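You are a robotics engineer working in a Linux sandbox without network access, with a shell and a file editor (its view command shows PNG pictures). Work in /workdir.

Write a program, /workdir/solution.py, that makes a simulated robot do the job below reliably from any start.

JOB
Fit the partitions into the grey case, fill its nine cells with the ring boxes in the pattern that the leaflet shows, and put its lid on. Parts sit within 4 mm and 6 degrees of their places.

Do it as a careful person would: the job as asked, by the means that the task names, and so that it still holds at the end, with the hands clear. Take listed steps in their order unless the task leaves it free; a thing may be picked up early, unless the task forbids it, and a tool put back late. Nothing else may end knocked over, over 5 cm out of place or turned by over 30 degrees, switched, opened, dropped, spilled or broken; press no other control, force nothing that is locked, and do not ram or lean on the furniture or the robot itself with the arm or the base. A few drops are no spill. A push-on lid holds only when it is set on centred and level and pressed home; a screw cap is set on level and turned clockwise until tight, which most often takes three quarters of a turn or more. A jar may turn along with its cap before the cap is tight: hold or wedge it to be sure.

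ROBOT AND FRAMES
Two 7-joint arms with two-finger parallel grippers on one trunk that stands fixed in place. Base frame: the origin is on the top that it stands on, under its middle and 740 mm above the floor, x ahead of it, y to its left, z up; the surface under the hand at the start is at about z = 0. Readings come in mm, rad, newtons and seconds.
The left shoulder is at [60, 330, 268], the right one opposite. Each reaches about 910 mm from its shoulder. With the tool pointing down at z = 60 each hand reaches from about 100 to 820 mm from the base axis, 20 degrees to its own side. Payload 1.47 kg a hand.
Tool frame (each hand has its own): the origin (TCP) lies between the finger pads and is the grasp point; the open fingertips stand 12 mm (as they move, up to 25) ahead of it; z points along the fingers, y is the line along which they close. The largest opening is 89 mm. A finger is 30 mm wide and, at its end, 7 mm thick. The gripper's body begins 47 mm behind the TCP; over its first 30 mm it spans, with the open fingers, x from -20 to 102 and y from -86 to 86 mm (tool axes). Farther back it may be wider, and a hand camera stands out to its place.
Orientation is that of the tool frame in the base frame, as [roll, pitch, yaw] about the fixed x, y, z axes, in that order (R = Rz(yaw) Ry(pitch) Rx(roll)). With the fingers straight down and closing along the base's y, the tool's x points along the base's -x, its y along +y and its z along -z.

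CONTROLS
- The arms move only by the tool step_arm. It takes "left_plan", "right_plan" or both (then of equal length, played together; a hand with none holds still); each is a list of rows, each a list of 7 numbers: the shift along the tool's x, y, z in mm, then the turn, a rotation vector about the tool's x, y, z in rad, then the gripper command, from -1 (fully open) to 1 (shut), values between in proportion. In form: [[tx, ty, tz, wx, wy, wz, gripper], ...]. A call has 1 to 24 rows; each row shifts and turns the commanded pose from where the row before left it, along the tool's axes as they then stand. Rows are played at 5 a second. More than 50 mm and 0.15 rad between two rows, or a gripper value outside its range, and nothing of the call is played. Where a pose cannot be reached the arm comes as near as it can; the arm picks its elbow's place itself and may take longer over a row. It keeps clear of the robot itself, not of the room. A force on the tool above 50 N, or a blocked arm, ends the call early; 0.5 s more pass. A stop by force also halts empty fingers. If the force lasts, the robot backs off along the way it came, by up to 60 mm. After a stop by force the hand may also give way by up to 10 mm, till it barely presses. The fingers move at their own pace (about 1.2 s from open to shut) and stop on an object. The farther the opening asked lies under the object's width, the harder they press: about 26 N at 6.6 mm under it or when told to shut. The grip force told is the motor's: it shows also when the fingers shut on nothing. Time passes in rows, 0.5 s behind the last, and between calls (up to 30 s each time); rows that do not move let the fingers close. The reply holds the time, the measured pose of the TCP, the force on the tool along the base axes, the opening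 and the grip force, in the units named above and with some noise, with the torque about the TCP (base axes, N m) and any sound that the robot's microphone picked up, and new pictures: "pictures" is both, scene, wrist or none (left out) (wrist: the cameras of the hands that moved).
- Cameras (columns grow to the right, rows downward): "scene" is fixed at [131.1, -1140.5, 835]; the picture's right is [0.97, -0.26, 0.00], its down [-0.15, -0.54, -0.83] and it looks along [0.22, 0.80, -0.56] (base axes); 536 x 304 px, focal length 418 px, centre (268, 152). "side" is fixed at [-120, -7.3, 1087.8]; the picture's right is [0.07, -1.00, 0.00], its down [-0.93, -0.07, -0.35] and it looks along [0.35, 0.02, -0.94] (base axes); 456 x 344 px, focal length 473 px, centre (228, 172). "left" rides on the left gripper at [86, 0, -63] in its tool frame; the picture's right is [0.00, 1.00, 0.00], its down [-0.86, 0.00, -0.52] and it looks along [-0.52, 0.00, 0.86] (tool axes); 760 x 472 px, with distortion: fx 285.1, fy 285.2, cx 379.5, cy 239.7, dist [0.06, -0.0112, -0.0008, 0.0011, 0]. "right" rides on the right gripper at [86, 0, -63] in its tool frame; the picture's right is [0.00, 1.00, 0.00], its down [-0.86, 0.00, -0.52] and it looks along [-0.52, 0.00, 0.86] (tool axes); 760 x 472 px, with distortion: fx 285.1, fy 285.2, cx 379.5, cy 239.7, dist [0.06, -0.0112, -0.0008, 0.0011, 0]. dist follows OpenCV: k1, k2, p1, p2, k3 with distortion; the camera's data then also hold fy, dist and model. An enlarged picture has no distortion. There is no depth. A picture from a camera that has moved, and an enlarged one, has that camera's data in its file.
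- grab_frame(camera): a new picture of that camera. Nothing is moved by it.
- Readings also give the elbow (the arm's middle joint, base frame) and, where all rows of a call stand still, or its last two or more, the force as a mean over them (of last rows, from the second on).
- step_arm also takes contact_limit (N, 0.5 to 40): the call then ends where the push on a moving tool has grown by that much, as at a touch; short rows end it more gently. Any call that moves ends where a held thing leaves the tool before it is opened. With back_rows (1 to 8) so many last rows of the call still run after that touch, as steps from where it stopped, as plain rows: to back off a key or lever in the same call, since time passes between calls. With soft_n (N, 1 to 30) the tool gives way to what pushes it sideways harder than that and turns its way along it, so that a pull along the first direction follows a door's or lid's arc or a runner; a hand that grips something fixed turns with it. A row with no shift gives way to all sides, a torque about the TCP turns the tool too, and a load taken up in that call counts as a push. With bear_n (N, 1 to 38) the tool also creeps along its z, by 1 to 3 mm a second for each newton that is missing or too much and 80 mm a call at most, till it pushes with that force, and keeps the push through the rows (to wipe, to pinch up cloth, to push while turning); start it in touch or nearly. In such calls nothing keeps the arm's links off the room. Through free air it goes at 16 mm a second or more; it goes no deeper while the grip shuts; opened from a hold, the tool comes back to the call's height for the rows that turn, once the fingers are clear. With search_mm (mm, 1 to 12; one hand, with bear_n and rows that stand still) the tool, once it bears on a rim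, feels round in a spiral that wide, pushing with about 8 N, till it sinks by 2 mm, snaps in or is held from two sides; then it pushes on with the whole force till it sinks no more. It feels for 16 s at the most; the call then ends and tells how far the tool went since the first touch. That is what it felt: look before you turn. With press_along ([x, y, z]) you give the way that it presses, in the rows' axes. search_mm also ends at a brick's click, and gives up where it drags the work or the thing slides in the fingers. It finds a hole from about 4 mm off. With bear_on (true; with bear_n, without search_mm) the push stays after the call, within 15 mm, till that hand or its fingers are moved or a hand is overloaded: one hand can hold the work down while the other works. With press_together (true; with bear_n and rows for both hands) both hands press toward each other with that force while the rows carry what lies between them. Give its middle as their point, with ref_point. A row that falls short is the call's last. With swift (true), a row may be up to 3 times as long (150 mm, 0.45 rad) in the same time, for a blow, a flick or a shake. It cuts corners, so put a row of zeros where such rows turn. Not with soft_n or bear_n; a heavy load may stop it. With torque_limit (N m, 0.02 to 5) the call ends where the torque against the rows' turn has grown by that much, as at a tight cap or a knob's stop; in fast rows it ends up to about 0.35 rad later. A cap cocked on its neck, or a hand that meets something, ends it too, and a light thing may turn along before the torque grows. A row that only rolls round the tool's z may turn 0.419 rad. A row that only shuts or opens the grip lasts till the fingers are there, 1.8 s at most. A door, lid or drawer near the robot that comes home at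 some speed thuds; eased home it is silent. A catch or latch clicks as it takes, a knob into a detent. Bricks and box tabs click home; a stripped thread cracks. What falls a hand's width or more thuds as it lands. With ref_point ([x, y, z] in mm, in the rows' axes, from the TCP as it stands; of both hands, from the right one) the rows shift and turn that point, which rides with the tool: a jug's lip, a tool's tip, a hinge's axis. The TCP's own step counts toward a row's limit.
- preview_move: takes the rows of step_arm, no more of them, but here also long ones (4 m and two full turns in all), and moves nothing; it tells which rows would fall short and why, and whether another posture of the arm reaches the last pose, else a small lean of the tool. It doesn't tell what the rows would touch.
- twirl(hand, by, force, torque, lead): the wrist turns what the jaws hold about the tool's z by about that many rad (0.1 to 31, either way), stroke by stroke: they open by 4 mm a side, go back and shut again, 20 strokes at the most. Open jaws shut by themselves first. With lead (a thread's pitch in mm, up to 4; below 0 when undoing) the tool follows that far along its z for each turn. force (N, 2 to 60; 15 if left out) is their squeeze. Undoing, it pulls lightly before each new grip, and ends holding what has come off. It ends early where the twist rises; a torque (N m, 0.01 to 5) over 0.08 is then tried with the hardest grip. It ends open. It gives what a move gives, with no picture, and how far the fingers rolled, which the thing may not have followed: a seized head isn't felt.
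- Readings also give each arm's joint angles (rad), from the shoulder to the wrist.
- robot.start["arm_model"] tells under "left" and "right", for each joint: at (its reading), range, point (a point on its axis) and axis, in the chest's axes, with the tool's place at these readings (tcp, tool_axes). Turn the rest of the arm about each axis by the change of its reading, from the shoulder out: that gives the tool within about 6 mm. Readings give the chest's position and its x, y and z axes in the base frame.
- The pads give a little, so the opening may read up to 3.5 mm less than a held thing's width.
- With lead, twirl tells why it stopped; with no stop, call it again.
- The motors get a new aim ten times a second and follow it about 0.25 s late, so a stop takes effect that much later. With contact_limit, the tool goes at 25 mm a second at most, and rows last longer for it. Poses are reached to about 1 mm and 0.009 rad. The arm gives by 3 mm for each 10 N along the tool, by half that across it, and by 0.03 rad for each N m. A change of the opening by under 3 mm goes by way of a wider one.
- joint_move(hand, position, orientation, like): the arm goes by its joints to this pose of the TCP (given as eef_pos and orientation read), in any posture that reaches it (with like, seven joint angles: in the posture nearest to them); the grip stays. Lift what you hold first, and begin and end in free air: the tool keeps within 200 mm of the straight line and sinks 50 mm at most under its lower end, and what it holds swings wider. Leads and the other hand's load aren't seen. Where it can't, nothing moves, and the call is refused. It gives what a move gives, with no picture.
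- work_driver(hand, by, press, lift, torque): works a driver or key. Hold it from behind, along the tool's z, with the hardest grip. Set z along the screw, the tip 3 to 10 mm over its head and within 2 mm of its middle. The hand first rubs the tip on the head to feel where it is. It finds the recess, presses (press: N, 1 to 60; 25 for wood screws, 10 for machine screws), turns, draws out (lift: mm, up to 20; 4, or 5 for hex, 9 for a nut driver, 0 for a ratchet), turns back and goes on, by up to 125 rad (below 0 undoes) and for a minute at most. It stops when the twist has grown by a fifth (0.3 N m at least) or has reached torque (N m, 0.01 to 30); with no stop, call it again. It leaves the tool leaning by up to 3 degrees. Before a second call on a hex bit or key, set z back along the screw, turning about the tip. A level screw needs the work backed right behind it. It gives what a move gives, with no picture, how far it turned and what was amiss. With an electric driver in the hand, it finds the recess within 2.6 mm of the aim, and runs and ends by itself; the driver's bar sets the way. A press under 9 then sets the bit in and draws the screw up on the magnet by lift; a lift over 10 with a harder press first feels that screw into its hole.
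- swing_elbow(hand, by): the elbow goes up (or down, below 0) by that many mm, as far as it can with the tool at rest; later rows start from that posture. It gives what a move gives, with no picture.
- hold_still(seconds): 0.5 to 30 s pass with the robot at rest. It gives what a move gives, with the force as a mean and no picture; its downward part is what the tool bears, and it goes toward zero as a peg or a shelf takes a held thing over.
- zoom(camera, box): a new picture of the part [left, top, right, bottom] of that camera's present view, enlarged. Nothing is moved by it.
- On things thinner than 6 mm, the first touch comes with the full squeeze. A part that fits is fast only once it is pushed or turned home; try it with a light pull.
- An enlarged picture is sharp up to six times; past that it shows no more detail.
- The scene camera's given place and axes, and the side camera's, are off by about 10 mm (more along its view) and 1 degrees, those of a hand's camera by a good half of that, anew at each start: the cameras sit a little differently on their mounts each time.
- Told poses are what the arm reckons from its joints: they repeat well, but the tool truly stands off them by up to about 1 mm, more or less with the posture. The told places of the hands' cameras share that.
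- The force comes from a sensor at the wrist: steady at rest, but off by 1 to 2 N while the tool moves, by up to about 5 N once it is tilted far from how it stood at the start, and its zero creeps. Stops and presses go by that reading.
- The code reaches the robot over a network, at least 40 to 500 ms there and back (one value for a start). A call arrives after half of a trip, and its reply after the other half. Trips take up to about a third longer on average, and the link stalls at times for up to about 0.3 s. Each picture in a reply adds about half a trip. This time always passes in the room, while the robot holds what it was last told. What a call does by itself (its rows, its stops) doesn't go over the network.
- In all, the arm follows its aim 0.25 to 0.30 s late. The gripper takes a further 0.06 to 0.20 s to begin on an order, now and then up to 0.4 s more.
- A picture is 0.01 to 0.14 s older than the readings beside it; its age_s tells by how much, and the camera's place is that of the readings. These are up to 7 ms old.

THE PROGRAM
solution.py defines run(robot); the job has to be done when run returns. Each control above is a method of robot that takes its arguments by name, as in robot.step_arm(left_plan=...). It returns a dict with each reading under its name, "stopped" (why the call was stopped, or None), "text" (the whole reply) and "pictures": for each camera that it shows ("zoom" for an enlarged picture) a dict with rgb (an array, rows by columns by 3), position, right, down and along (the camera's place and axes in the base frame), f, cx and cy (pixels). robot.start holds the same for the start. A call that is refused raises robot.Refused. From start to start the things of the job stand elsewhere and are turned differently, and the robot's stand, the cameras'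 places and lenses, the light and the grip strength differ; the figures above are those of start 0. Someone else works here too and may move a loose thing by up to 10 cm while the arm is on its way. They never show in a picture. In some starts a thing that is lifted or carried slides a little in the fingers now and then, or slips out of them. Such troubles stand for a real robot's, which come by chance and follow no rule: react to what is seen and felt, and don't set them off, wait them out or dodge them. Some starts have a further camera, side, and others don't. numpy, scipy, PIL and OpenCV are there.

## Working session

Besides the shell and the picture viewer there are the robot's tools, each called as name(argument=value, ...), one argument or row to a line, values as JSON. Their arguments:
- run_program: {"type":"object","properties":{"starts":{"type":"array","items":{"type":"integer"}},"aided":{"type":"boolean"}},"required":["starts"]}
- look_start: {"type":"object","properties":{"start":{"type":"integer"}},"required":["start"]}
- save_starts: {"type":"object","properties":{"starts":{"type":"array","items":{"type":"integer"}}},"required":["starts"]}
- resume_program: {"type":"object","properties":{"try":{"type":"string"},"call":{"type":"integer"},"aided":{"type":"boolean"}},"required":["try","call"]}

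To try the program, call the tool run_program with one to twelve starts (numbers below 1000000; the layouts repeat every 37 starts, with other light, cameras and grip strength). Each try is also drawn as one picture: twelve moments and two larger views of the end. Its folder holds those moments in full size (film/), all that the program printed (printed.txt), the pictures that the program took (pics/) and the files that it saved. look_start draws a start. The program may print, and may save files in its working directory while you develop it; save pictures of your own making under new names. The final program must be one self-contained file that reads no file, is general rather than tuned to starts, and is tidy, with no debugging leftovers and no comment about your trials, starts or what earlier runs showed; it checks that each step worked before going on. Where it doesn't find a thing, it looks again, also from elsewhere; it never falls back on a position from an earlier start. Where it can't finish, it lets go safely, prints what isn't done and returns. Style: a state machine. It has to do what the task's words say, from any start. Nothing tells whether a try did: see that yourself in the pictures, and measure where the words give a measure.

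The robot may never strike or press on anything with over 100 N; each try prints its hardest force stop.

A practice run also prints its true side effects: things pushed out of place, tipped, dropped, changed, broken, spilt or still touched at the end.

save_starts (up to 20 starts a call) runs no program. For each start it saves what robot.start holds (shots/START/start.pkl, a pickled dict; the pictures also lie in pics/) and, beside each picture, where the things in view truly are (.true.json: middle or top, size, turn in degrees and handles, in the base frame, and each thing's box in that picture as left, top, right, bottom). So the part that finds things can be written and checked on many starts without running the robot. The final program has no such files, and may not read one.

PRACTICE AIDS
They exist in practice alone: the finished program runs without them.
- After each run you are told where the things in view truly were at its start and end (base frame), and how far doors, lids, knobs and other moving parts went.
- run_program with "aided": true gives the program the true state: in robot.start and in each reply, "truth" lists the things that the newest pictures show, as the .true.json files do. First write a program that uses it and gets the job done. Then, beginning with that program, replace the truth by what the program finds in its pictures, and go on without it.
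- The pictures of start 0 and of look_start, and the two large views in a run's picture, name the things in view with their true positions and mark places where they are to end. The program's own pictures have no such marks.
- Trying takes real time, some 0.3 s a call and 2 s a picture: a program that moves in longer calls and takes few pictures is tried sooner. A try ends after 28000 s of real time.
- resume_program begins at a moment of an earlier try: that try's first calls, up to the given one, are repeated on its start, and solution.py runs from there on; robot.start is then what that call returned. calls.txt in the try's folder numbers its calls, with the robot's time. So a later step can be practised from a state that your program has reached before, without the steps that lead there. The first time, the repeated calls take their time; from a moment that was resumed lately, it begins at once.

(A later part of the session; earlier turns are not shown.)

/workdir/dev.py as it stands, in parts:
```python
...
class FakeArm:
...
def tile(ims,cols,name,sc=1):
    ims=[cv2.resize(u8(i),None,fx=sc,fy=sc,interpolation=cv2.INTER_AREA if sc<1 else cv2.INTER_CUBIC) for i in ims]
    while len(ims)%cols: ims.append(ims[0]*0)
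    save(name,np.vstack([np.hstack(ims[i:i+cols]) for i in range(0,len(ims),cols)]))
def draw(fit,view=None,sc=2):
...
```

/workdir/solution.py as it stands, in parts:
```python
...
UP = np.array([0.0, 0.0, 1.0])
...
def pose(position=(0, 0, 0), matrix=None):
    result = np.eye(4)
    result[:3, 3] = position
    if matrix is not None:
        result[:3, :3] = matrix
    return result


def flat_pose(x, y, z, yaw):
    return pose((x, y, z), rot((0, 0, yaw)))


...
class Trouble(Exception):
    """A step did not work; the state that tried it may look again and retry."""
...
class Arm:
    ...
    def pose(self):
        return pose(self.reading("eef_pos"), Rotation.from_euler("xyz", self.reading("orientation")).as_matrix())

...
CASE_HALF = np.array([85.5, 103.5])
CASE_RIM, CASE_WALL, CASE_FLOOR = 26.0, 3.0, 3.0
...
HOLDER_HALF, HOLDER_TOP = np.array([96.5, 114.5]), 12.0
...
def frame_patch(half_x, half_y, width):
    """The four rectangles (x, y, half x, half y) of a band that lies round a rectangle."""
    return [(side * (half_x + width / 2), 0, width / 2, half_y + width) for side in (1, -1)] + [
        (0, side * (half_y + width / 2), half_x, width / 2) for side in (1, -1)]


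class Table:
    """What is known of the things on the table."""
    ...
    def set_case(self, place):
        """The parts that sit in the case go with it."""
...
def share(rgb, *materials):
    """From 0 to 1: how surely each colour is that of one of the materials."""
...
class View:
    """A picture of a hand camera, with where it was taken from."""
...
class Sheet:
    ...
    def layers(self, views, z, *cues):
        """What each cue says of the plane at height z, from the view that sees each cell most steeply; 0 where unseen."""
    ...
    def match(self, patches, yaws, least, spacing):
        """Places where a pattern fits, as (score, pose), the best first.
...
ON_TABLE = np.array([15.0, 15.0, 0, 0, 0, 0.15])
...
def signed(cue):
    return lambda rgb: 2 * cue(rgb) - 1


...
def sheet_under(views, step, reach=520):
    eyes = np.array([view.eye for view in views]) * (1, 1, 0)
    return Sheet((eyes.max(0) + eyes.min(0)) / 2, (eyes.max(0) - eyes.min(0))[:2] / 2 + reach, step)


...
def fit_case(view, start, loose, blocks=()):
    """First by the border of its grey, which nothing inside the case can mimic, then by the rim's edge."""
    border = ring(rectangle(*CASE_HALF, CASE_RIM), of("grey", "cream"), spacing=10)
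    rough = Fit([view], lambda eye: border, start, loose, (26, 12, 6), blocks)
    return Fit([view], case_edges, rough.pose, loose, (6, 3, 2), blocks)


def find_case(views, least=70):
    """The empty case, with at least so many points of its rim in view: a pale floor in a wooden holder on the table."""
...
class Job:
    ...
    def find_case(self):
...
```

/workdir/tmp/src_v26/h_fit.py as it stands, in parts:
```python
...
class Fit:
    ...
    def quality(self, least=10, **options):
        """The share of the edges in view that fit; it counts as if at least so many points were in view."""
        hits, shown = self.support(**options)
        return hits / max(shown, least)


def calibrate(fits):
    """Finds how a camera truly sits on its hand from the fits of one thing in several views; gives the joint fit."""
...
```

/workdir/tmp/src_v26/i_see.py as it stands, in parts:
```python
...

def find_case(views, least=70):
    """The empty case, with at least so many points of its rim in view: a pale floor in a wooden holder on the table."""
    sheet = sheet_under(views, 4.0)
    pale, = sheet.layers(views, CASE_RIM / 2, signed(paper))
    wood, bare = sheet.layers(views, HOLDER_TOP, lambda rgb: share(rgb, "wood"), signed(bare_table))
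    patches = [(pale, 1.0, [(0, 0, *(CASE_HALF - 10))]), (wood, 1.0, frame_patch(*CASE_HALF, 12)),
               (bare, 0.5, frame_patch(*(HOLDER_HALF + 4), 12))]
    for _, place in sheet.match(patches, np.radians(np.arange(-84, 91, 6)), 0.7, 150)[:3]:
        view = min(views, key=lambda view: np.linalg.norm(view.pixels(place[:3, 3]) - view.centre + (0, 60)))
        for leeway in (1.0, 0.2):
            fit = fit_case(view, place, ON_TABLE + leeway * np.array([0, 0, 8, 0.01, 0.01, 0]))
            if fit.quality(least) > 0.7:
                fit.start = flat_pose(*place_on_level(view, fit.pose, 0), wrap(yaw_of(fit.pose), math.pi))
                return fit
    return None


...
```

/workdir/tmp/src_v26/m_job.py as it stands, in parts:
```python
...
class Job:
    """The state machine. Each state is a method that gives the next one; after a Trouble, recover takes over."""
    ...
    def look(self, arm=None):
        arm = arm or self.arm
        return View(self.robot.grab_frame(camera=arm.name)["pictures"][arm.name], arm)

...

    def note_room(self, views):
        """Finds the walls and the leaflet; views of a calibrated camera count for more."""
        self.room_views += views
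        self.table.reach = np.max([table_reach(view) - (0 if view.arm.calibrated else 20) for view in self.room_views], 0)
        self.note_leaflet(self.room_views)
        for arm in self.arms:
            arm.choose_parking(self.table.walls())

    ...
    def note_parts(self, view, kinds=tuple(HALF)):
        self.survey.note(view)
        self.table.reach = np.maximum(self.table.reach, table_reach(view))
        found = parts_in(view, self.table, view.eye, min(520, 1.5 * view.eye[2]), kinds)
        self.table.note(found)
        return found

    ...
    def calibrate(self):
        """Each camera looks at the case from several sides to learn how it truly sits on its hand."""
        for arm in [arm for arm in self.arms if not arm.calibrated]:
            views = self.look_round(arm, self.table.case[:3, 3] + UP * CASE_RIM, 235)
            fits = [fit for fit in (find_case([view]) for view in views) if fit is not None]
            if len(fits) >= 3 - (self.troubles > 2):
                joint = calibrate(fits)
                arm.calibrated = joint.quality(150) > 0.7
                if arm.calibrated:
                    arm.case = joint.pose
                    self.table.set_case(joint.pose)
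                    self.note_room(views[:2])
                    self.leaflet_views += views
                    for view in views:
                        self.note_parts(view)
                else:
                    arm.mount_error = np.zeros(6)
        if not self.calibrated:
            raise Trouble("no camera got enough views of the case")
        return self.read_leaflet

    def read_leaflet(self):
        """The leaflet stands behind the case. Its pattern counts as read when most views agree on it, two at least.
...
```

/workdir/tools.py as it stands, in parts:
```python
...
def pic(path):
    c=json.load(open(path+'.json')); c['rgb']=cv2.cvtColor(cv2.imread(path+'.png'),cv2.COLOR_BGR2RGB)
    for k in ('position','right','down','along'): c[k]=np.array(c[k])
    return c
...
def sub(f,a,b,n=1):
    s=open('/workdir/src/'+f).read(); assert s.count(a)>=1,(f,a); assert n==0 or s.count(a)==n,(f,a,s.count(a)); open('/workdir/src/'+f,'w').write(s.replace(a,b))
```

```bash
cd /workdir && cp tmp/solution_v26.py solution.py && cat > t_cal.py <<'EOF'
from dev import *
d='runs/071_start47813/pics/'
for h,N in (('right',('000','004','006','009','011')),('left',('000','015','018','020','023'))):
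    a=FakeArm(h); a.width=88.8
    V=[View(pic(d+n+'_'+h),a) for n in N][1:]
    print(h,a.gains)
    fits=[find_case([v]) for v in V]
    print([None if f is None else (round(float(f.quality(70)),2),f.pose[:3,3]) for f in fits])
    if h=='right':
        ims=[]
        for v,f in zip(V,fits):
            if f is None:
                f=fit_case(v,flat_pose(365,-60,0,0),ON_TABLE+np.array([0,0,8,0.01,0.01,0])); print('  direct',f.quality(70),f.pose[:3,3])
                sheet = sheet_under([v], 4.0)
                pale, = sheet.layers([v], CASE_RIM / 2, signed(paper))
                wood, bare = sheet.layers([v], HOLDER_TOP, lambda rgb: share(rgb, "wood"), signed(bare_table))
                patches = [(pale, 1.0, [(0, 0, *(CASE_HALF - 10))]), (wood, 1.0, frame_patch(*CASE_HALF, 12)),(bare, 0.5, frame_patch(*(HOLDER_HALF + 4), 12))]
                print('  ',[(round(float(s),2),p[:2,3]) for s,p in sheet.match(patches, np.radians(np.arange(-84, 91, 6)), 0.4, 150)[:4]])
            ims.append(draw(f,sc=1))
        tile(ims,2,'cmp.png')
    fits=[f for f in fits if f]
    if len(fits)>1:
        j=calibrate(fits); print('joint',j.quality(150),j.pose[:3,3],a.mount_error*(1,1,1,57,57,57))
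EOF
python t_cal.py; sed -n '/    def quality/,/^$/p' src/h_fit.py
```

```text
right [0.98 1.   1.04]
[None, None, (1.0, array([365.43, -56.34,  11.54])), (0.99, array([363.09, -63.29,  11.6 ]))]
  direct 1.0 [367.11 -61.92  13.39]
   [(1.57, array([384.3, -80.2])), (0.8, array([704.3, 279.8])), (0.78, array([724.3, -96.2])), (0.6, array([624.3,  55.8]))]
  direct 1.0 [368.4  -61.44  11.52]
   [(1.61, array([383.9, -41.9])), (0.82, array([631.9,  30.1])), (0.64, array([ 715.9, -113.9])), (0.54, array([683.9, 214.1]))]
joint 0.9863636363636363 [364.88 -59.98   0.  ] [ 2.99 -4.85  9.12  0.76 -0.19 -0.2 ]
left [1.01 1.   1.03]
[(0.99, array([360.09, -66.71,   4.46])), (1.0, array([359.99, -66.2 ,   6.07])), (1.0, array([370.59, -64.69,   4.49])), (1.0, array([358.85, -56.87,   4.59]))]
joint 0.9921052631578947 [364.73 -60.68   0.  ] [ 4.48 -0.72  5.57 -0.33  0.2   0.23]
    def quality(self, least=10, **options):
        """The share of the edges in view that fit; it counts as if at least so many points were in view."""
        hits, shown = self.support(**options)
        return hits / max(shown, least)
```

View /workdir/tmp/cmp.png

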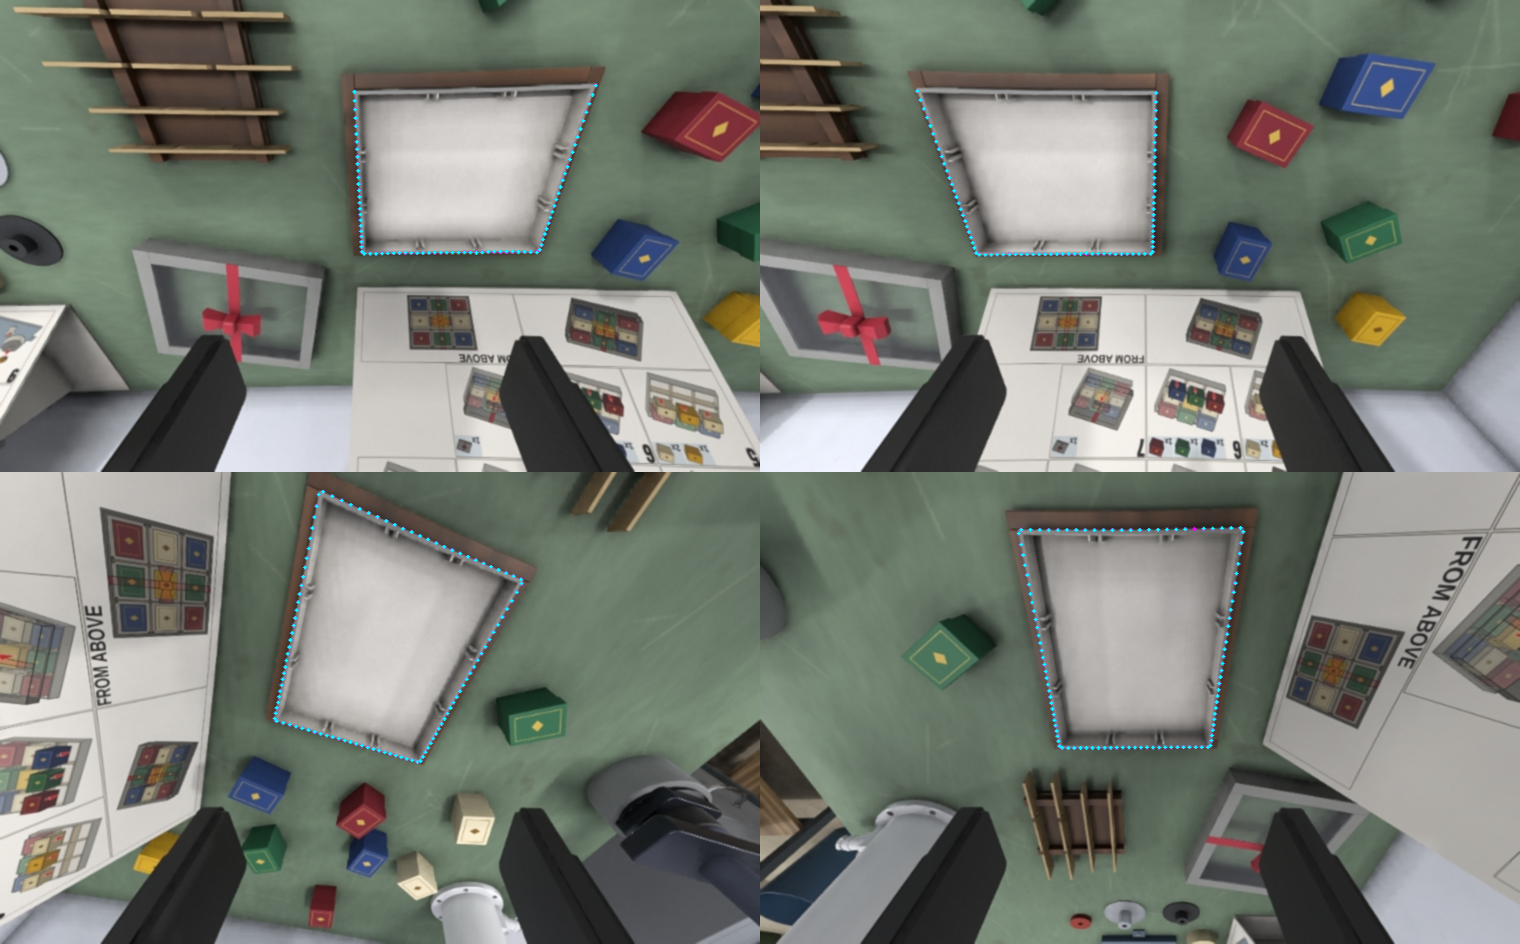

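```bash
cd /workdir && python - <<'EOF'
from tools import sub
sub('i_see.py','''def find_case(views, least=70):
    """The empty case, with at least so many points of its rim in view: a pale floor in a wooden holder on the table."""''',
'''def find_case(views, least=70, hints=()):
    """The empty case, with at least so many points of its rim in view: a pale floor in a wooden holder on the table.

    The hints are poses in which other views have shown it."""''')
sub('i_see.py','''    for _, place in sheet.match(patches, np.radians(np.arange(-84, 91, 6)), 0.7, 150)[:3]:
''','''    likely = [place for _, place in sheet.match(patches, np.radians(np.arange(-84, 91, 6)), 0.7, 150)[:3]]
    for place in likely + list(hints):
''')
old=open('/workdir/src/m_job.py').read()
a=old.index('        for arm in [arm for arm in self.arms if not arm.calibrated]:\n'); b=old.index('        if not self.calibrated:\n            raise Trouble("no camera')
sub('m_job.py',old[a:b],'''        least = 3 - (self.troubles > 2)
        for arm in [arm for arm in self.arms if not arm.calibrated]:
            for height in (235, 210, 260):
                views = self.look_round(arm, self.table.case[:3, 3] + UP * CASE_RIM, height)
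                if len(views) < least or self.calibrate_camera(arm, views, least):
                    break
''')
sub('m_job.py','''    def note_room(self, views):''','''    def calibrate_camera(self, arm, views, least):
        """Tells whether so many of the views show the case, and agree on it."""
        fits = list(filter(None, (find_case([view], hints=[self.table.case]) for view in views)))
        joint = calibrate(fits) if len(fits) >= least else None
        if joint is None or joint.quality(150) <= 0.7:
            arm.mount_error = np.zeros(6)
            return False
        arm.calibrated, arm.case = True, joint.pose
        self.table.set_case(joint.pose)
        self.note_room(views[:2])
        self.leaflet_views += views
        for view in views:
            self.note_parts(view)
        return True

    def note_room(self, views):''')
EOF
cat > t_cal2.py <<'EOF'
from dev import *
import contextlib,io
# replay the recorded start and calibration pictures through the real Job states
class Stop(BaseException): pass
def replay(run):
    d=f'runs/{run}/pics/'
    F=[f[:-4] for f in sorted(glob.glob(d+'*.png')) if not os.path.basename(f).startswith('000')][:8]
    job=Job.__new__(Job); job.table=Table(); job.room_views=[]; job.leaflet_views=[]; job.troubles=0; job.seat=None
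    arms=[]
    for h in('right','left'):
        a=FakeArm(h); a.width=88.8; a.calibrated=False; a.choose_parking=lambda w:None; arms.append(a)
    job.arms=arms
    class R: start={'pictures':{h:pic(d+'000_'+h) for h in('right','left')}}
    job.robot=R; job.look_from_above=lambda *a:None
    calls=[]
    def look_round(arm,point,height):
        calls.append((arm.name,height)); return [View(pic(f),arm) for f in F if f.endswith(arm.name)][:4]
    job.look_round=look_round
    if job.find_case().__name__!='calibrate': return print(run,'case not in start views')
    job.calibrate(); nxt=job.read_leaflet()
    print(run,calls,[(a.name,a.calibrated,a.case[:2,3] if a.calibrated else None) for a in arms],len(job.table.parts),nxt.__name__,''.join(s.colour[0] for s in job.table.seats if s.kind=='box'),flush=True)
for r in sys.argv[1:]: replay(r)
EOF
(timeout 80 python t_cal2.py 071_start47813 071_start440992 071_start109734 > tmp/f1.txt 2>&1 & timeout 80 python t_cal2.py 071_start976421 071_start622071 071_start858140 > tmp/f2.txt 2>&1; wait); cat tmp/f1.txt tmp/f2.txt; grep -n "__bool__\|__len__" src/*.py; ./mkfinal.sh; rm -rf tmp/src_v27; cp -r src tmp/src_v27; cp solution.py tmp/solution_v27.py; diff tmp/solution_v26.py solution.py | head -90
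```

```text
071_start47813 [('right', 235), ('left', 235)] [('right', True, array([364.88, -59.94])), ('left', True, array([364.73, -60.68]))] 10 choose bgrcycrgb
071_start440992 [('right', 235), ('left', 235)] [('right', True, array([364.3 , -58.65])), ('left', True, array([363.93, -58.94]))] 12 choose bgrcycrgb
071_start976421 [('right', 235), ('left', 235)] [('right', True, array([364.71,  -8.95])), ('left', True, array([364.49,  -9.47]))] 13 choose bgrcycrgb
071_start622071 [('right', 235), ('left', 235)] [('right', True, array([365.87, -61.47])), ('left', True, array([364.93, -60.35]))] 13 choose bgrcycrgb
071_start858140 [('right', 235), ('left', 235)] [('right', True, array([364.81, -60.55])), ('left', True, array([363.43, -59.04]))] 12 choose bgrcycrgb
1306,1307c1306,1309
< def find_case(views, least=70):
<     """The empty case, with at least so many points of its rim in view: a pale floor in a wooden holder on the table."""
---
> def find_case(views, least=70, hints=()):
>     """The empty case, with at least so many points of its rim in view: a pale floor in a wooden holder on the table.
> 
>     The hints are poses in which other views have shown it."""
1313c1315,1316
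<     for _, place in sheet.match(patches, np.radians(np.arange(-84, 91, 6)), 0.7, 150)[:3]:
---
>     likely = [place for _, place in sheet.match(patches, np.radians(np.arange(-84, 91, 6)), 0.7, 150)[:3]]
>     for place in likely + list(hints):
1894a1898,1912
>     def calibrate_camera(self, arm, views, least):
>         """Tells whether so many of the views show the case, and agree on it."""
>         fits = list(filter(None, (find_case([view], hints=[self.table.case]) for view in views)))
>         joint = calibrate(fits) if len(fits) >= least else None
>         if joint is None or joint.quality(150) <= 0.7:
>             arm.mount_error = np.zeros(6)
>             return False
>         arm.calibrated, arm.case = True, joint.pose
>         self.table.set_case(joint.pose)
>         self.note_room(views[:2])
>         self.leaflet_views += views
>         for view in views:
>             self.note_parts(view)
>         return True
> 
2040a2059
>         least = 3 - (self.troubles > 2)
2042,2055c2061,2064
<             views = self.look_round(arm, self.table.case[:3, 3] + UP * CASE_RIM, 235)
<             fits = [fit for fit in (find_case([view]) for view in views) if fit is not None]
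<             if len(fits) >= 3 - (self.troubles > 2):
<                 joint = calibrate(fits)
<                 arm.calibrated = joint.quality(150) > 0.7
<                 if arm.calibrated:
<                     arm.case = joint.pose
<                     self.table.set_case(joint.pose)
<                     self.note_room(views[:2])
<                     self.leaflet_views += views
<                     for view in views:
<                         self.note_parts(view)
<                 else:
<                     arm.mount_error = np.zeros(6)
---
>             for height in (235, 210, 260):
>                 views = self.look_round(arm, self.table.case[:3, 3] + UP * CASE_RIM, height)
>                 if len(views) < least or self.calibrate_camera(arm, views, least):
>                     break
```

run_program(
  starts=[47813,312007,58921,745543,166284,893415,27650,634799,471102,905866,239352,580644],
)

```text
start 47813: the program ran to its end; ended at 512 s after 258 calls; force stops 0; side effects: none; picture: runs/072_start47813/film.png
truly, at the start (base frame, mm): long partition middle [229.0, -315.0, 17.0], turned -90.0 degrees; short partition middle [297.0, -315.0, 17.0], turned -90.0 degrees; long partition middle [263.0, -315.0, 17.0], turned -90.0 degrees; short partition middle [331.0, -315.0, 17.0], turned -90.0 degrees; red ring box middle [317.0, 150.0, 20.0], turned 67.0 degrees; green ring box middle [425.0, 275.0, 20.0], turned 120.0 degrees; blue ring box middle [450.0, 149.0, 20.0], turned 165.0 degrees; cream ring box middle [190.0, 259.0, 20.0], turned -35.0 degrees; yellow ring box middle [558.0, 335.0, 20.0], turned -13.0 degrees; cream ring box middle [172.0, 113.0, 20.0], turned 108.0 degrees; blue ring box middle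 [281.0, 230.0, 20.0], turned -99.0 degrees; green ring box middle [194.0, -53.0, 20.0], turned 35.0 degrees; red ring box middle [306.0, 399.0, 20.0], turned 101.0 degrees; window lid middle [550.0, -338.0, 24.0], turned 78.0 degrees; trade case middle [365.0, -60.0, 13.0], turned -90.0 degrees; case leaflet middle [618.0, 35.0, 133.0], turned -91.0 degrees
truly, at the end (base frame, mm): long partition middle [337.0, -61.0, 14.0], turned -90.0 degrees; short partition middle [364.0, -27.0, 14.0], turned 0.0 degrees; long partition middle [393.0, -61.0, 14.0], turned -90.0 degrees; short partition middle [365.0, -95.0, 14.0], turned 0.0 degrees; red ring box middle [422.0, -129.0, 23.0], turned 90.0 degrees; green ring box middle [422.0, -61.0, 23.0], turned 90.0 degrees; blue ring box middle [422.0, 7.0, 23.0], turned 90.0 degrees; cream ring box middle [366.0, -128.0, 23.0], turned -90.0 degrees; yellow ring box middle [365.0, -61.0, 23.0], turned -90.0 degrees; cream ring box middle [366.0, 8.0, 23.0], turned 90.0 degrees; blue ring box middle [309.0, -130.0, 23.0], turned -90.0 degrees; green ring box middle [309.0, -60.0, 23.0], turned 90.0 degrees; red ring box middle [308.0, 7.0, 23.0], turned 90.0 degrees; window lid middle [366.0, -60.0, 41.0], turned 90.0 degrees
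The case is packed and its lid is on.

start 312007: the program ran to its end; ended at 544 s after 289 calls; force stops 0; side effects: none; picture: runs/072_start312007/film.png
truly, at the start (base frame, mm): long partition middle [229.0, -215.0, 17.0], turned -90.0 degrees; short partition middle [297.0, -215.0, 17.0], turned -90.0 degrees; long partition middle [263.0, -215.0, 17.0], turned -90.0 degrees; short partition middle [331.0, -215.0, 17.0], turned -90.0 degrees; red ring box middle [56.0, 125.0, 20.0], turned -127.0 degrees; green ring box middle [460.0, 346.0, 20.0], turned 175.0 degrees; blue ring box middle [346.0, 388.0, 20.0], turned 53.0 degrees; cream ring box middle [264.0, 279.0, 20.0], turned -107.0 degrees; yellow ring box middle [211.0, 43.0, 20.0], turned 70.0 degrees; cream ring box middle [400.0, 268.0, 20.0], turned 79.0 degrees; blue ring box middle [512.0, 417.0, 20.0], turned -155.0 degrees; green ring box middle [377.0, 188.0, 20.0], turned 31.0 degrees; red ring box middle [186.0, 443.0, 20.0], turned -37.0 degrees; window lid middle [539.0, -252.0, 24.0], turned 69.0 degrees; trade case middle [365.0, 40.0, 13.0], turned -90.0 degrees; case leaflet middle [624.0, 120.0, 133.0], turned -90.0 degrees
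truly, at the end (base frame, mm): long partition middle [338.0, 40.0, 14.0], turned -90.0 degrees; short partition middle [365.0, 75.0, 14.0], turned 0.0 degrees; long partition middle [393.0, 40.0, 14.0], turned -90.0 degrees; short partition middle [365.0, 6.0, 14.0], turned 0.0 degrees; red ring box middle [423.0, -27.0, 23.0], turned -90.0 degrees; green ring box middle [311.0, 41.0, 23.0], turned 90.0 degrees; blue ring box middle [311.0, -27.0, 23.0], turned -89.0 degrees; cream ring box middle [366.0, 109.0, 23.0], turned -89.0 degrees; yellow ring box middle [367.0, 42.0, 23.0], turned 90.0 degrees; cream ring box middle [368.0, -28.0, 23.0], turned 90.0 degrees; blue ring box middle [422.0, 107.0, 23.0], turned 90.0 degrees; green ring box middle [422.0, 39.0, 23.0], turned 90.0 degrees; red ring box middle [309.0, 107.0, 23.0], turned -90.0 degrees; window lid middle [366.0, 41.0, 41.0], turned 90.0 degrees
grasp: the green ring box is not between the fingers
search: stopped (left hand): the held thing left the tool; the commanded pose is now the measured one
The case is packed and its lid is on.

start 58921: the program ran to its end; ended at 459 s after 263 calls; force stops 0; side effects: none; picture: runs/072_start58921/film.png
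truly, at the start (base frame, mm): long partition middle [229.0, -215.0, 17.0], turned -90.0 degrees; short partition middle [297.0, -215.0, 17.0], turned -90.0 degrees; long partition middle [263.0, -215.0, 17.0], turned -90.0 degrees; short partition middle [331.0, -215.0, 17.0], turned -90.0 degrees; red ring box middle [127.0, 85.0, 20.0], turned -31.0 degrees; green ring box middle [451.0, 385.0, 20.0], turned -47.0 degrees; blue ring box middle [486.0, 91.0, 20.0], turned 94.0 degrees; cream ring box middle [273.0, 268.0, 20.0], turned -149.0 degrees; yellow ring box middle [488.0, 510.0, 20.0], turned -33.0 degrees; cream ring box middle [358.0, 310.0, 20.0], turned -56.0 degrees; blue ring box middle [291.0, 404.0, 20.0], turned -74.0 degrees; green ring box middle [462.0, 221.0, 20.0], turned -161.0 degrees; red ring box middle [152.0, 227.0, 20.0], turned 84.0 degrees; window lid middle [515.0, -254.0, 24.0], turned 74.0 degrees; case leaflet middle [626.0, 152.0, 133.0], turned -92.0 degrees; trade case middle [365.0, 40.0, 13.0], turned -90.0 degrees
truly, at the end (base frame, mm): long partition middle [393.0, 41.0, 14.0], turned -90.0 degrees; short partition middle [365.0, 75.0, 14.0], turned 0.0 degrees; long partition middle [337.0, 41.0, 14.0], turned -90.0 degrees; short partition middle [364.0, 7.0, 14.0], turned 0.0 degrees; red ring box middle [420.0, -27.0, 23.0], turned -90.0 degrees; green ring box middle [308.0, 40.0, 23.0], turned -90.0 degrees; blue ring box middle [421.0, 108.0, 23.0], turned 90.0 degrees; cream ring box middle [365.0, 108.0, 23.0], turned -89.0 degrees; yellow ring box middle [364.0, 40.0, 23.0], turned -90.0 degrees; cream ring box middle [363.0, -28.0, 23.0], turned -90.0 degrees; blue ring box middle [309.0, -27.0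, 23.0], turned -90.0 degrees; green ring box middle [421.0, 41.0, 23.0], turned -90.0 degrees; red ring box middle [309.0, 109.0, 23.0], turned 90.0 degrees; window lid middle [364.0, 42.0, 41.0], turned 90.0 degrees
The case is packed and its lid is on.

start 745543: the program ran to its end; ended at 491 s after 278 calls; force stops 0; side effects: none; picture: runs/072_start745543/film.png
truly, at the start (base frame, mm): long partition middle [179.0, -315.0, 17.0], turned -90.0 degrees; short partition middle [247.0, -315.0, 17.0], turned -90.0 degrees; long partition middle [213.0, -315.0, 17.0], turned -90.0 degrees; short partition middle [281.0, -315.0, 17.0], turned -90.0 degrees; red ring box middle [273.0, 293.0, 20.0], turned 25.0 degrees; green ring box middle [386.0, 422.0, 20.0], turned -28.0 degrees; blue ring box middle [312.0, 189.0, 20.0], turned -108.0 degrees; cream ring box middle [231.0, 126.0, 20.0], turned -169.0 degrees; yellow ring box middle [127.0, 190.0, 20.0], turned 126.0 degrees; cream ring box middle [412.0, 152.0, 20.0], turned 161.0 degrees; blue ring box middle [133.0, -3.0, 20.0], turned -66.0 degrees; green ring box middle [78.0, -169.0, 20.0], turned -177.0 degrees; red ring box middle [174.0, 305.0, 20.0], turned -161.0 degrees; window lid middle [463.0, -345.0, 24.0], turned -149.0 degrees; case leaflet middle [571.0, 52.0, 133.0], turned -93.0 degrees; keeper disc middle [395.0, -565.0, 8.0], turned -90.0 degrees
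truly, at the end (base frame, mm): long partition middle [287.0, -61.0, 14.0], turned 90.0 degrees; short partition middle [316.0, -95.0, 14.0], turned 0.0 degrees; long partition middle [344.0, -61.0, 14.0], turned -90.0 degrees; short partition middle [316.0, -27.0, 14.0], turned 0.0 degrees; red ring box middle [371.0, -129.0, 23.0], turned -90.0 degrees; green ring box middle [259.0, -61.0, 23.0], turned -90.0 degrees; blue ring box middle [372.0, 7.0, 23.0], turned -90.0 degrees; cream ring box middle [316.0, -129.0, 23.0], turned 90.0 degrees; yellow ring box middle [316.0, -62.0, 23.0], turned -90.0 degrees; cream ring box middle [317.0, 7.0, 23.0], turned 90.0 degrees; blue ring box middle [259.0, -129.0, 23.0], turned -90.0 degrees; green ring box middle [371.0, -61.0, 23.0], turned -90.0 degrees; red ring box middle [260.0, 7.0, 23.0], turned -90.0 degrees; window lid middle [316.0, -60.0, 41.0], turned -90.0 degrees
reach: the red ring box is no longer between the fingers
approach: the red ring box is not where it was
The case is packed and its lid is on.

start 166284: the program ran to its end; ended at 520 s after 246 calls; force stops 0; side effects: none; picture: runs/072_start166284/film.png
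truly, at the start (base frame, mm): long partition middle [229.0, -115.0, 17.0], turned -90.0 degrees; short partition middle [297.0, -115.0, 17.0], turned -90.0 degrees; long partition middle [263.0, -115.0, 17.0], turned -90.0 degrees; short partition middle [331.0, -115.0, 17.0], turned -90.0 degrees; red ring box middle [237.0, 380.0, 20.0], turned -170.0 degrees; green ring box middle [502.0, 512.0, 20.0], turned -138.0 degrees; blue ring box middle [262.0, 459.0, 20.0], turned -109.0 degrees; cream ring box middle [133.0, 464.0, 20.0], turned 158.0 degrees; yellow ring box middle [465.0, 313.0, 20.0], turned 107.0 degrees; cream ring box middle [446.0, 427.0, 20.0], turned -137.0 degrees; blue ring box middle [134.0, 82.0, 20.0], turned 121.0 degrees; green ring box middle [132.0, 164.0, 20.0], turned 14.0 degrees; red ring box middle [192.0, 243.0, 20.0], turned 75.0 degrees; window lid middle [546.0, -168.0, 24.0], turned 116.0 degrees; trade case middle [365.0, 140.0, 13.0], turned -90.0 degrees; case leaflet middle [624.0, 220.0, 133.0], turned -90.0 degrees
truly, at the end (base frame, mm): long partition middle [338.0, 141.0, 14.0], turned -90.0 degrees; short partition middle [365.0, 175.0, 14.0], turned 0.0 degrees; long partition middle [394.0, 141.0, 14.0], turned -90.0 degrees; short partition middle [365.0, 107.0, 14.0], turned 0.0 degrees; red ring box middle [423.0, 73.0, 23.0], turned 91.0 degrees; green ring box middle [424.0, 141.0, 23.0], turned 90.0 degrees; blue ring box middle [423.0, 209.0, 23.0], turned -90.0 degrees; cream ring box middle [367.0, 73.0, 23.0], turned 90.0 degrees; yellow ring box middle [367.0, 141.0, 23.0], turned 90.0 degrees; cream ring box middle [366.0, 209.0, 23.0], turned -90.0 degrees; blue ring box middle [310.0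, 73.0, 23.0], turned 90.0 degrees; green ring box middle [311.0, 142.0, 23.0], turned -90.0 degrees; red ring box middle [310.0, 209.0, 23.0], turned 90.0 degrees; window lid middle [367.0, 142.0, 41.0], turned 90.0 degrees
The case is packed and its lid is on.

start 893415: the program ran to its end; ended at 647 s after 339 calls; force stops 0; side effects: none; picture: runs/072_start893415/film.png
truly, at the start (base frame, mm): long partition middle [229.0, -115.0, 17.0], turned -90.0 degrees; short partition middle [297.0, -115.0, 17.0], turned -90.0 degrees; long partition middle [263.0, -115.0, 17.0], turned -90.0 degrees; short partition middle [331.0, -115.0, 17.0], turned -90.0 degrees; red ring box middle [282.0, 347.0, 20.0], turned 89.0 degrees; green ring box middle [389.0, 368.0, 20.0], turned 24.0 degrees; blue ring box middle [145.0, 501.0, 20.0], turned 27.0 degrees; cream ring box middle [201.0, 190.0, 20.0], turned 113.0 degrees; yellow ring box middle [423.0, 452.0, 20.0], turned -70.0 degrees; cream ring box middle [561.0, 532.0, 20.0], turned 63.0 degrees; blue ring box middle [473.0, 315.0, 20.0], turned 92.0 degrees; green ring box middle [359.0, 289.0, 20.0], turned -143.0 degrees; red ring box middle [267.0, 500.0, 20.0], turned 163.0 degrees; window lid middle [505.0, -156.0, 24.0], turned -157.0 degrees; trade case middle [365.0, 140.0, 13.0], turned -90.0 degrees; case leaflet middle [624.0, 220.0, 133.0], turned -90.0 degrees
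truly, at the end (base frame, mm): long partition middle [337.0, 141.0, 14.0], turned -90.0 degrees; short partition middle [365.0, 174.0, 14.0], turned 0.0 degrees; long partition middle [393.0, 140.0, 14.0], turned 90.0 degrees; short partition middle [364.0, 107.0, 14.0], turned -180.0 degrees; red ring box middle [309.0, 208.0, 23.0], turned 90.0 degrees; green ring box middle [422.0, 140.0, 23.0], turned -90.0 degrees; blue ring box middle [420.0, 208.0, 23.0], turned -90.0 degrees; cream ring box middle [366.0, 71.0, 23.0], turned 90.0 degrees; yellow ring box middle [366.0, 140.0, 23.0], turned -90.0 degrees; cream ring box middle [364.0, 207.0, 23.0], turned 90.0 degrees; blue ring box middle [309.0, 73.0, 23.0], turned 90.0 degrees; green ring box middle [310.0, 141.0, 23.0], turned -90.0 degrees; red ring box middle [422.0, 73.0, 23.0], turned 90.0 degrees; window lid middle [365.0, 140.0, 41.0], turned -90.0 degrees
carry: the long partition is not between the fingers
carry: stopped (left hand): the held thing left the tool; the commanded pose is now the measured one
approach: the blue ring box is not where it was
approach: the blue ring box is not where it was
approach: the blue ring box is not where it was
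reach: the blue ring box is no longer between the fingers
The case is packed and its lid is on.

start 27650: the program ran to its end; ended at 501 s after 260 calls; force stops 0; side effects: none; picture: runs/072_start27650/film.png
truly, at the start (base frame, mm): long partition middle [229.0, -315.0, 17.0], turned -90.0 degrees; short partition middle [297.0, -315.0, 17.0], turned -90.0 degrees; long partition middle [263.0, -315.0, 17.0], turned -90.0 degrees; short partition middle [331.0, -315.0, 17.0], turned -90.0 degrees; red ring box middle [150.0, 155.0, 20.0], turned -176.0 degrees; green ring box middle [195.0, 64.0, 20.0], turned -72.0 degrees; blue ring box middle [457.0, 319.0, 20.0], turned 113.0 degrees; cream ring box middle [305.0, 339.0, 20.0], turned 132.0 degrees; yellow ring box middle [294.0, 181.0, 20.0], turned 58.0 degrees; cream ring box middle [425.0, 175.0, 20.0], turned 78.0 degrees; blue ring box middle [203.0, 315.0, 20.0], turned 16.0 degrees; green ring box middle [153.0, -27.0, 20.0], turned -55.0 degrees; red ring box middle [273.0, 98.0, 20.0], turned 145.0 degrees; window lid middle [510.0, -353.0, 24.0], turned -149.0 degrees; case leaflet middle [625.0, 16.0, 133.0], turned -88.0 degrees; trade case middle [365.0, -60.0, 13.0], turned -90.0 degrees
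truly, at the end (base frame, mm): long partition middle [337.0, -61.0, 14.0], turned -90.0 degrees; short partition middle [365.0, -27.0, 14.0], turned 0.0 degrees; long partition middle [393.0, -61.0, 14.0], turned -90.0 degrees; short partition middle [365.0, -95.0, 14.0], turned 0.0 degrees; red ring box middle [310.0, 8.0, 23.0], turned 90.0 degrees; green ring box middle [309.0, -61.0, 23.0], turned -90.0 degrees; blue ring box middle [422.0, 7.0, 23.0], turned 90.0 degrees; cream ring box middle [366.0, -129.0, 23.0], turned 90.0 degrees; yellow ring box middle [366.0, -61.0, 23.0], turned 90.0 degrees; cream ring box middle [367.0, 8.0, 23.0], turned 90.0 degrees; blue ring box middle [309.0, -128.0, 23.0], turned -90.0 degrees; green ring box middle [421.0, -61.0, 23.0], turned -90.0 degrees; red ring box middle [421.0, -129.0, 23.0], turned 90.0 degrees; window lid middle [365.0, -61.0, 41.0], turned -90.0 degrees
carry: stopped (left hand): the held thing left the tool; the commanded pose is now the measured one
The case is packed and its lid is on.

start 634799: the program ran to its end; ended at 529 s after 265 calls; force stops 0; side effects: none; picture: runs/072_start634799/film.png
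truly, at the start (base frame, mm): long partition middle [229.0, -315.0, 17.0], turned -90.0 degrees; short partition middle [297.0, -315.0, 17.0], turned -90.0 degrees; long partition middle [263.0, -315.0, 17.0], turned -90.0 degrees; short partition middle [331.0, -315.0, 17.0], turned -90.0 degrees; red ring box middle [520.0, 288.0, 20.0], turned 43.0 degrees; green ring box middle [393.0, 127.0, 20.0], turned 14.0 degrees; blue ring box middle [489.0, 11.0, 20.0], turned 96.0 degrees; cream ring box middle [279.0, 334.0, 20.0], turned 44.0 degrees; yellow ring box middle [157.0, -78.0, 20.0], turned 136.0 degrees; cream ring box middle [445.0, 261.0, 20.0], turned 79.0 degrees; blue ring box middle [369.0, 198.0, 20.0], turned 20.0 degrees; green ring box middle [270.0, 123.0, 20.0], turned 39.0 degrees; red ring box middle [219.0, 26.0, 20.0], turned 63.0 degrees; window lid middle [542.0, -382.0, 24.0], turned -168.0 degrees; trade case middle [365.0, -60.0, 13.0], turned -90.0 degrees; case leaflet middle [624.0, 20.0, 133.0], turned -90.0 degrees
truly, at the end (base frame, mm): long partition middle [337.0, -59.0, 14.0], turned -90.0 degrees; short partition middle [365.0, -25.0, 14.0], turned 0.0 degrees; long partition middle [393.0, -59.0, 14.0], turned -90.0 degrees; short partition middle [364.0, -93.0, 14.0], turned 0.0 degrees; red ring box middle [309.0, 9.0, 23.0], turned -90.0 degrees; green ring box middle [421.0, -59.0, 23.0], turned 90.0 degrees; blue ring box middle [309.0, -128.0, 23.0], turned 90.0 degrees; cream ring box middle [366.0, -127.0, 23.0], turned 90.0 degrees; yellow ring box middle [367.0, -60.0, 23.0], turned 90.0 degrees; cream ring box middle [365.0, 9.0, 23.0], turned 90.0 degrees; blue ring box middle [422.0, 9.0, 23.0],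 turned -90.0 degrees; green ring box middle [310.0, -59.0, 23.0], turned -90.0 degrees; red ring box middle [421.0, -127.0, 23.0], turned 90.0 degrees; window lid middle [366.0, -58.0, 41.0], turned -90.0 degrees
grasp: the long partition is not between the fingers
The case is packed and its lid is on.

start 471102: the program ran to its end; ended at 494 s after 256 calls; force stops 0; side effects: none; picture: runs/072_start471102/film.png
truly, at the start (base frame, mm): long partition middle [229.0, -315.0, 17.0], turned -90.0 degrees; short partition middle [297.0, -315.0, 17.0], turned -90.0 degrees; long partition middle [263.0, -315.0, 17.0], turned -90.0 degrees; short partition middle [331.0, -315.0, 17.0], turned -90.0 degrees; red ring box middle [271.0, 192.0, 20.0], turned 115.0 degrees; green ring box middle [509.0, 272.0, 20.0], turned -42.0 degrees; blue ring box middle [214.0, -47.0, 20.0], turned 40.0 degrees; cream ring box middle [241.0, 346.0, 20.0], turned -3.0 degrees; yellow ring box middle [354.0, 267.0, 20.0], turned -12.0 degrees; cream ring box middle [345.0, 333.0, 20.0], turned -167.0 degrees; blue ring box middle [394.0, 121.0, 20.0], turned -39.0 degrees; green ring box middle [241.0, 111.0, 20.0], turned 76.0 degrees; red ring box middle [78.0, 118.0, 20.0], turned -134.0 degrees; window lid middle [486.0, -365.0, 24.0], turned 20.0 degrees; case leaflet middle [592.0, -5.0, 133.0], turned -95.0 degrees; trade case middle [365.0, -60.0, 13.0], turned -90.0 degrees
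truly, at the end (base frame, mm): long partition middle [337.0, -59.0, 14.0], turned -90.0 degrees; short partition middle [365.0, -25.0, 14.0], turned 0.0 degrees; long partition middle [394.0, -59.0, 14.0], turned -90.0 degrees; short partition middle [365.0, -93.0, 14.0], turned 0.0 degrees; red ring box middle [422.0, -128.0, 23.0], turned 90.0 degrees; green ring box middle [422.0, -59.0, 23.0], turned -90.0 degrees; blue ring box middle [309.0, -127.0, 23.0], turned 90.0 degrees; cream ring box middle [365.0, 8.0, 23.0], turned -90.0 degrees; yellow ring box middle [366.0, -61.0, 23.0], turned -90.0 degrees; cream ring box middle [366.0, -126.0, 23.0], turned 90.0 degrees; blue ring box middle [421.0, 9.0, 23.0], turned -90.0 degrees; green ring box middle [309.0, -58.0, 23.0], turned 90.0 degrees; red ring box middle [309.0, 9.0, 23.0], turned -90.0 degrees; window lid middle [365.0, -58.0, 41.0], turned 90.0 degrees
The case is packed and its lid is on.

start 905866: the program ran to its end; ended at 513 s after 272 calls; force stops 0; side effects: none; picture: runs/072_start905866/film.png
truly, at the start (base frame, mm): long partition middle [179.0, -265.0, 17.0], turned -90.0 degrees; short partition middle [247.0, -265.0, 17.0], turned -90.0 degrees; long partition middle [213.0, -265.0, 17.0], turned -90.0 degrees; short partition middle [281.0, -265.0, 17.0], turned -90.0 degrees; red ring box middle [190.0, 233.0, 20.0], turned -5.0 degrees; green ring box middle [483.0, 352.0, 20.0], turned -81.0 degrees; blue ring box middle [120.0, 77.0, 20.0], turned 155.0 degrees; cream ring box middle [207.0, 312.0, 20.0], turned -28.0 degrees; yellow ring box middle [388.0, 182.0, 20.0], turned 39.0 degrees; cream ring box middle [329.0, 271.0, 20.0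], turned 26.0 degrees; blue ring box middle [89.0, -85.0, 20.0], turned 65.0 degrees; green ring box middle [169.0, -118.0, 20.0], turned -71.0 degrees; red ring box middle [360.0, 419.0, 20.0], turned -151.0 degrees; window lid middle [447.0, -301.0, 24.0], turned -21.0 degrees; case leaflet middle [563.0, 72.0, 133.0], turned -90.0 degrees; trade case middle [315.0, -10.0, 13.0], turned -90.0 degrees
truly, at the end (base frame, mm): long partition middle [286.0, -9.0, 14.0], turned -90.0 degrees; short partition middle [315.0, -43.0, 14.0], turned 0.0 degrees; long partition middle [342.0, -9.0, 14.0], turned -90.0 degrees; short partition middle [314.0, 25.0, 14.0], turned 0.0 degrees; red ring box middle [258.0, 58.0, 23.0], turned 90.0 degrees; green ring box middle [371.0, -10.0, 23.0], turned -90.0 degrees; blue ring box middle [258.0, -79.0, 23.0], turned 90.0 degrees; cream ring box middle [317.0, -78.0, 23.0], turned -90.0 degrees; yellow ring box middle [315.0, -9.0, 23.0], turned -90.0 degrees; cream ring box middle [315.0, 58.0, 23.0], turned -90.0 degrees; blue ring box middle [371.0, 58.0, 23.0], turned 90.0 degrees; green ring box middle [258.0, -10.0, 23.0], turned -90.0 degrees; red ring box middle [370.0, -77.0, 23.0], turned 90.0 degrees; window lid middle [314.0, -11.0, 41.0], turned 90.0 degrees
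The case is packed and its lid is on.

start 239352: the program ran to its end; ended at 613 s after 295 calls; force stops 0; side effects: none; picture: runs/072_start239352/film.png
truly, at the start (base frame, mm): long partition middle [229.0, -315.0, 17.0], turned -90.0 degrees; short partition middle [297.0, -315.0, 17.0], turned -90.0 degrees; long partition middle [263.0, -315.0, 17.0], turned -90.0 degrees; short partition middle [331.0, -315.0, 17.0], turned -90.0 degrees; red ring box middle [185.0, 252.0, 20.0], turned -83.0 degrees; green ring box middle [463.0, 339.0, 20.0], turned 93.0 degrees; blue ring box middle [96.0, 37.0, 20.0], turned -92.0 degrees; cream ring box middle [95.0, 232.0, 20.0], turned 96.0 degrees; yellow ring box middle [300.0, 151.0, 20.0], turned -15.0 degrees; cream ring box middle [215.0, 149.0, 20.0], turned -4.0 degrees; blue ring box middle [430.0, 189.0, 20.0], turned 91.0 degrees; green ring box middle [202.0, 29.0, 20.0], turned -64.0 degrees; red ring box middle [281.0, 300.0, 20.0], turned 71.0 degrees; window lid middle [506.0, -340.0, 24.0], turned -151.0 degrees; case leaflet middle [622.0, 31.0, 133.0], turned -93.0 degrees; trade case middle [365.0, -60.0, 13.0], turned -90.0 degrees
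truly, at the end (base frame, mm): long partition middle [337.0, -61.0, 14.0], turned -90.0 degrees; short partition middle [365.0, -26.0, 14.0], turned 0.0 degrees; long partition middle [393.0, -60.0, 14.0], turned 90.0 degrees; short partition middle [366.0, -95.0, 14.0], turned 0.0 degrees; red ring box middle [310.0, 8.0, 23.0], turned -90.0 degrees; green ring box middle [309.0, -60.0, 23.0], turned 90.0 degrees; blue ring box middle [310.0, -128.0, 23.0], turned -90.0 degrees; cream ring box middle [365.0, -129.0, 23.0], turned -90.0 degrees; yellow ring box middle [366.0, -62.0, 23.0], turned -90.0 degrees; cream ring box middle [367.0, 7.0, 23.0], turned -90.0 degrees; blue ring box middle [422.0, 7.0, 23.0], turned 90.0 degrees; green ring box middle [422.0, -61.0, 23.0], turned -90.0 degrees; red ring box middle [422.0, -128.0, 23.0], turned 90.0 degrees; window lid middle [365.0, -59.0, 41.0], turned -90.0 degrees
carry: stopped (left hand): the held thing left the tool; the commanded pose is now the measured one
approach: the short partition is not where it was
grasp: the red ring box is not between the fingers
The case is packed and its lid is on.

start 580644: the program ran to its end; ended at 516 s after 276 calls; force stops 0; side effects: none; picture: runs/072_start580644/film.png
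truly, at the start (base frame, mm): long partition middle [179.0, -265.0, 17.0], turned -90.0 degrees; short partition middle [247.0, -265.0, 17.0], turned -90.0 degrees; long partition middle [213.0, -265.0, 17.0], turned -90.0 degrees; short partition middle [281.0, -265.0, 17.0], turned -90.0 degrees; red ring box middle [123.0, 202.0, 20.0], turned -53.0 degrees; green ring box middle [306.0, 423.0, 20.0], turned -57.0 degrees; blue ring box middle [79.0, -116.0, 20.0], turned -24.0 degrees; cream ring box middle [224.0, 207.0, 20.0], turned 80.0 degrees; yellow ring box middle [153.0, -32.0, 20.0], turned -112.0 degrees; cream ring box middle [145.0, 52.0, 20.0], turned -146.0 degrees; blue ring box middle [265.0, 285.0, 20.0], turned 15.0 degrees; green ring box middle [342.0, 220.0, 20.0], turned 81.0 degrees; red ring box middle [364.0, 315.0, 20.0], turned 70.0 degrees; window lid middle [534.0, -289.0, 24.0], turned -73.0 degrees; case leaflet middle [538.0, 96.0, 133.0], turned -90.0 degrees; trade case middle [315.0, -10.0, 13.0], turned -90.0 degrees
truly, at the end (base frame, mm): long partition middle [287.0, -11.0, 14.0], turned -90.0 degrees; short partition middle [315.0, -45.0, 14.0], turned 0.0 degrees; long partition middle [343.0, -11.0, 14.0], turned -90.0 degrees; short partition middle [314.0, 23.0, 14.0], turned 0.0 degrees; red ring box middle [260.0, 58.0, 23.0], turned -90.0 degrees; green ring box middle [259.0, -11.0, 23.0], turned -90.0 degrees; blue ring box middle [372.0, 57.0, 23.0], turned 90.0 degrees; cream ring box middle [316.0, -79.0, 23.0], turned 90.0 degrees; yellow ring box middle [315.0, -10.0, 23.0], turned -90.0 degrees; cream ring box middle [316.0, 57.0, 23.0], turned -90.0 degrees; blue ring box middle [259.0, -79.0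, 23.0], turned 90.0 degrees; green ring box middle [372.0, -11.0, 23.0], turned 90.0 degrees; red ring box middle [373.0, -79.0, 23.0], turned 90.0 degrees; window lid middle [316.0, -10.0, 41.0], turned -90.0 degrees
The case is packed and its lid is on.
```

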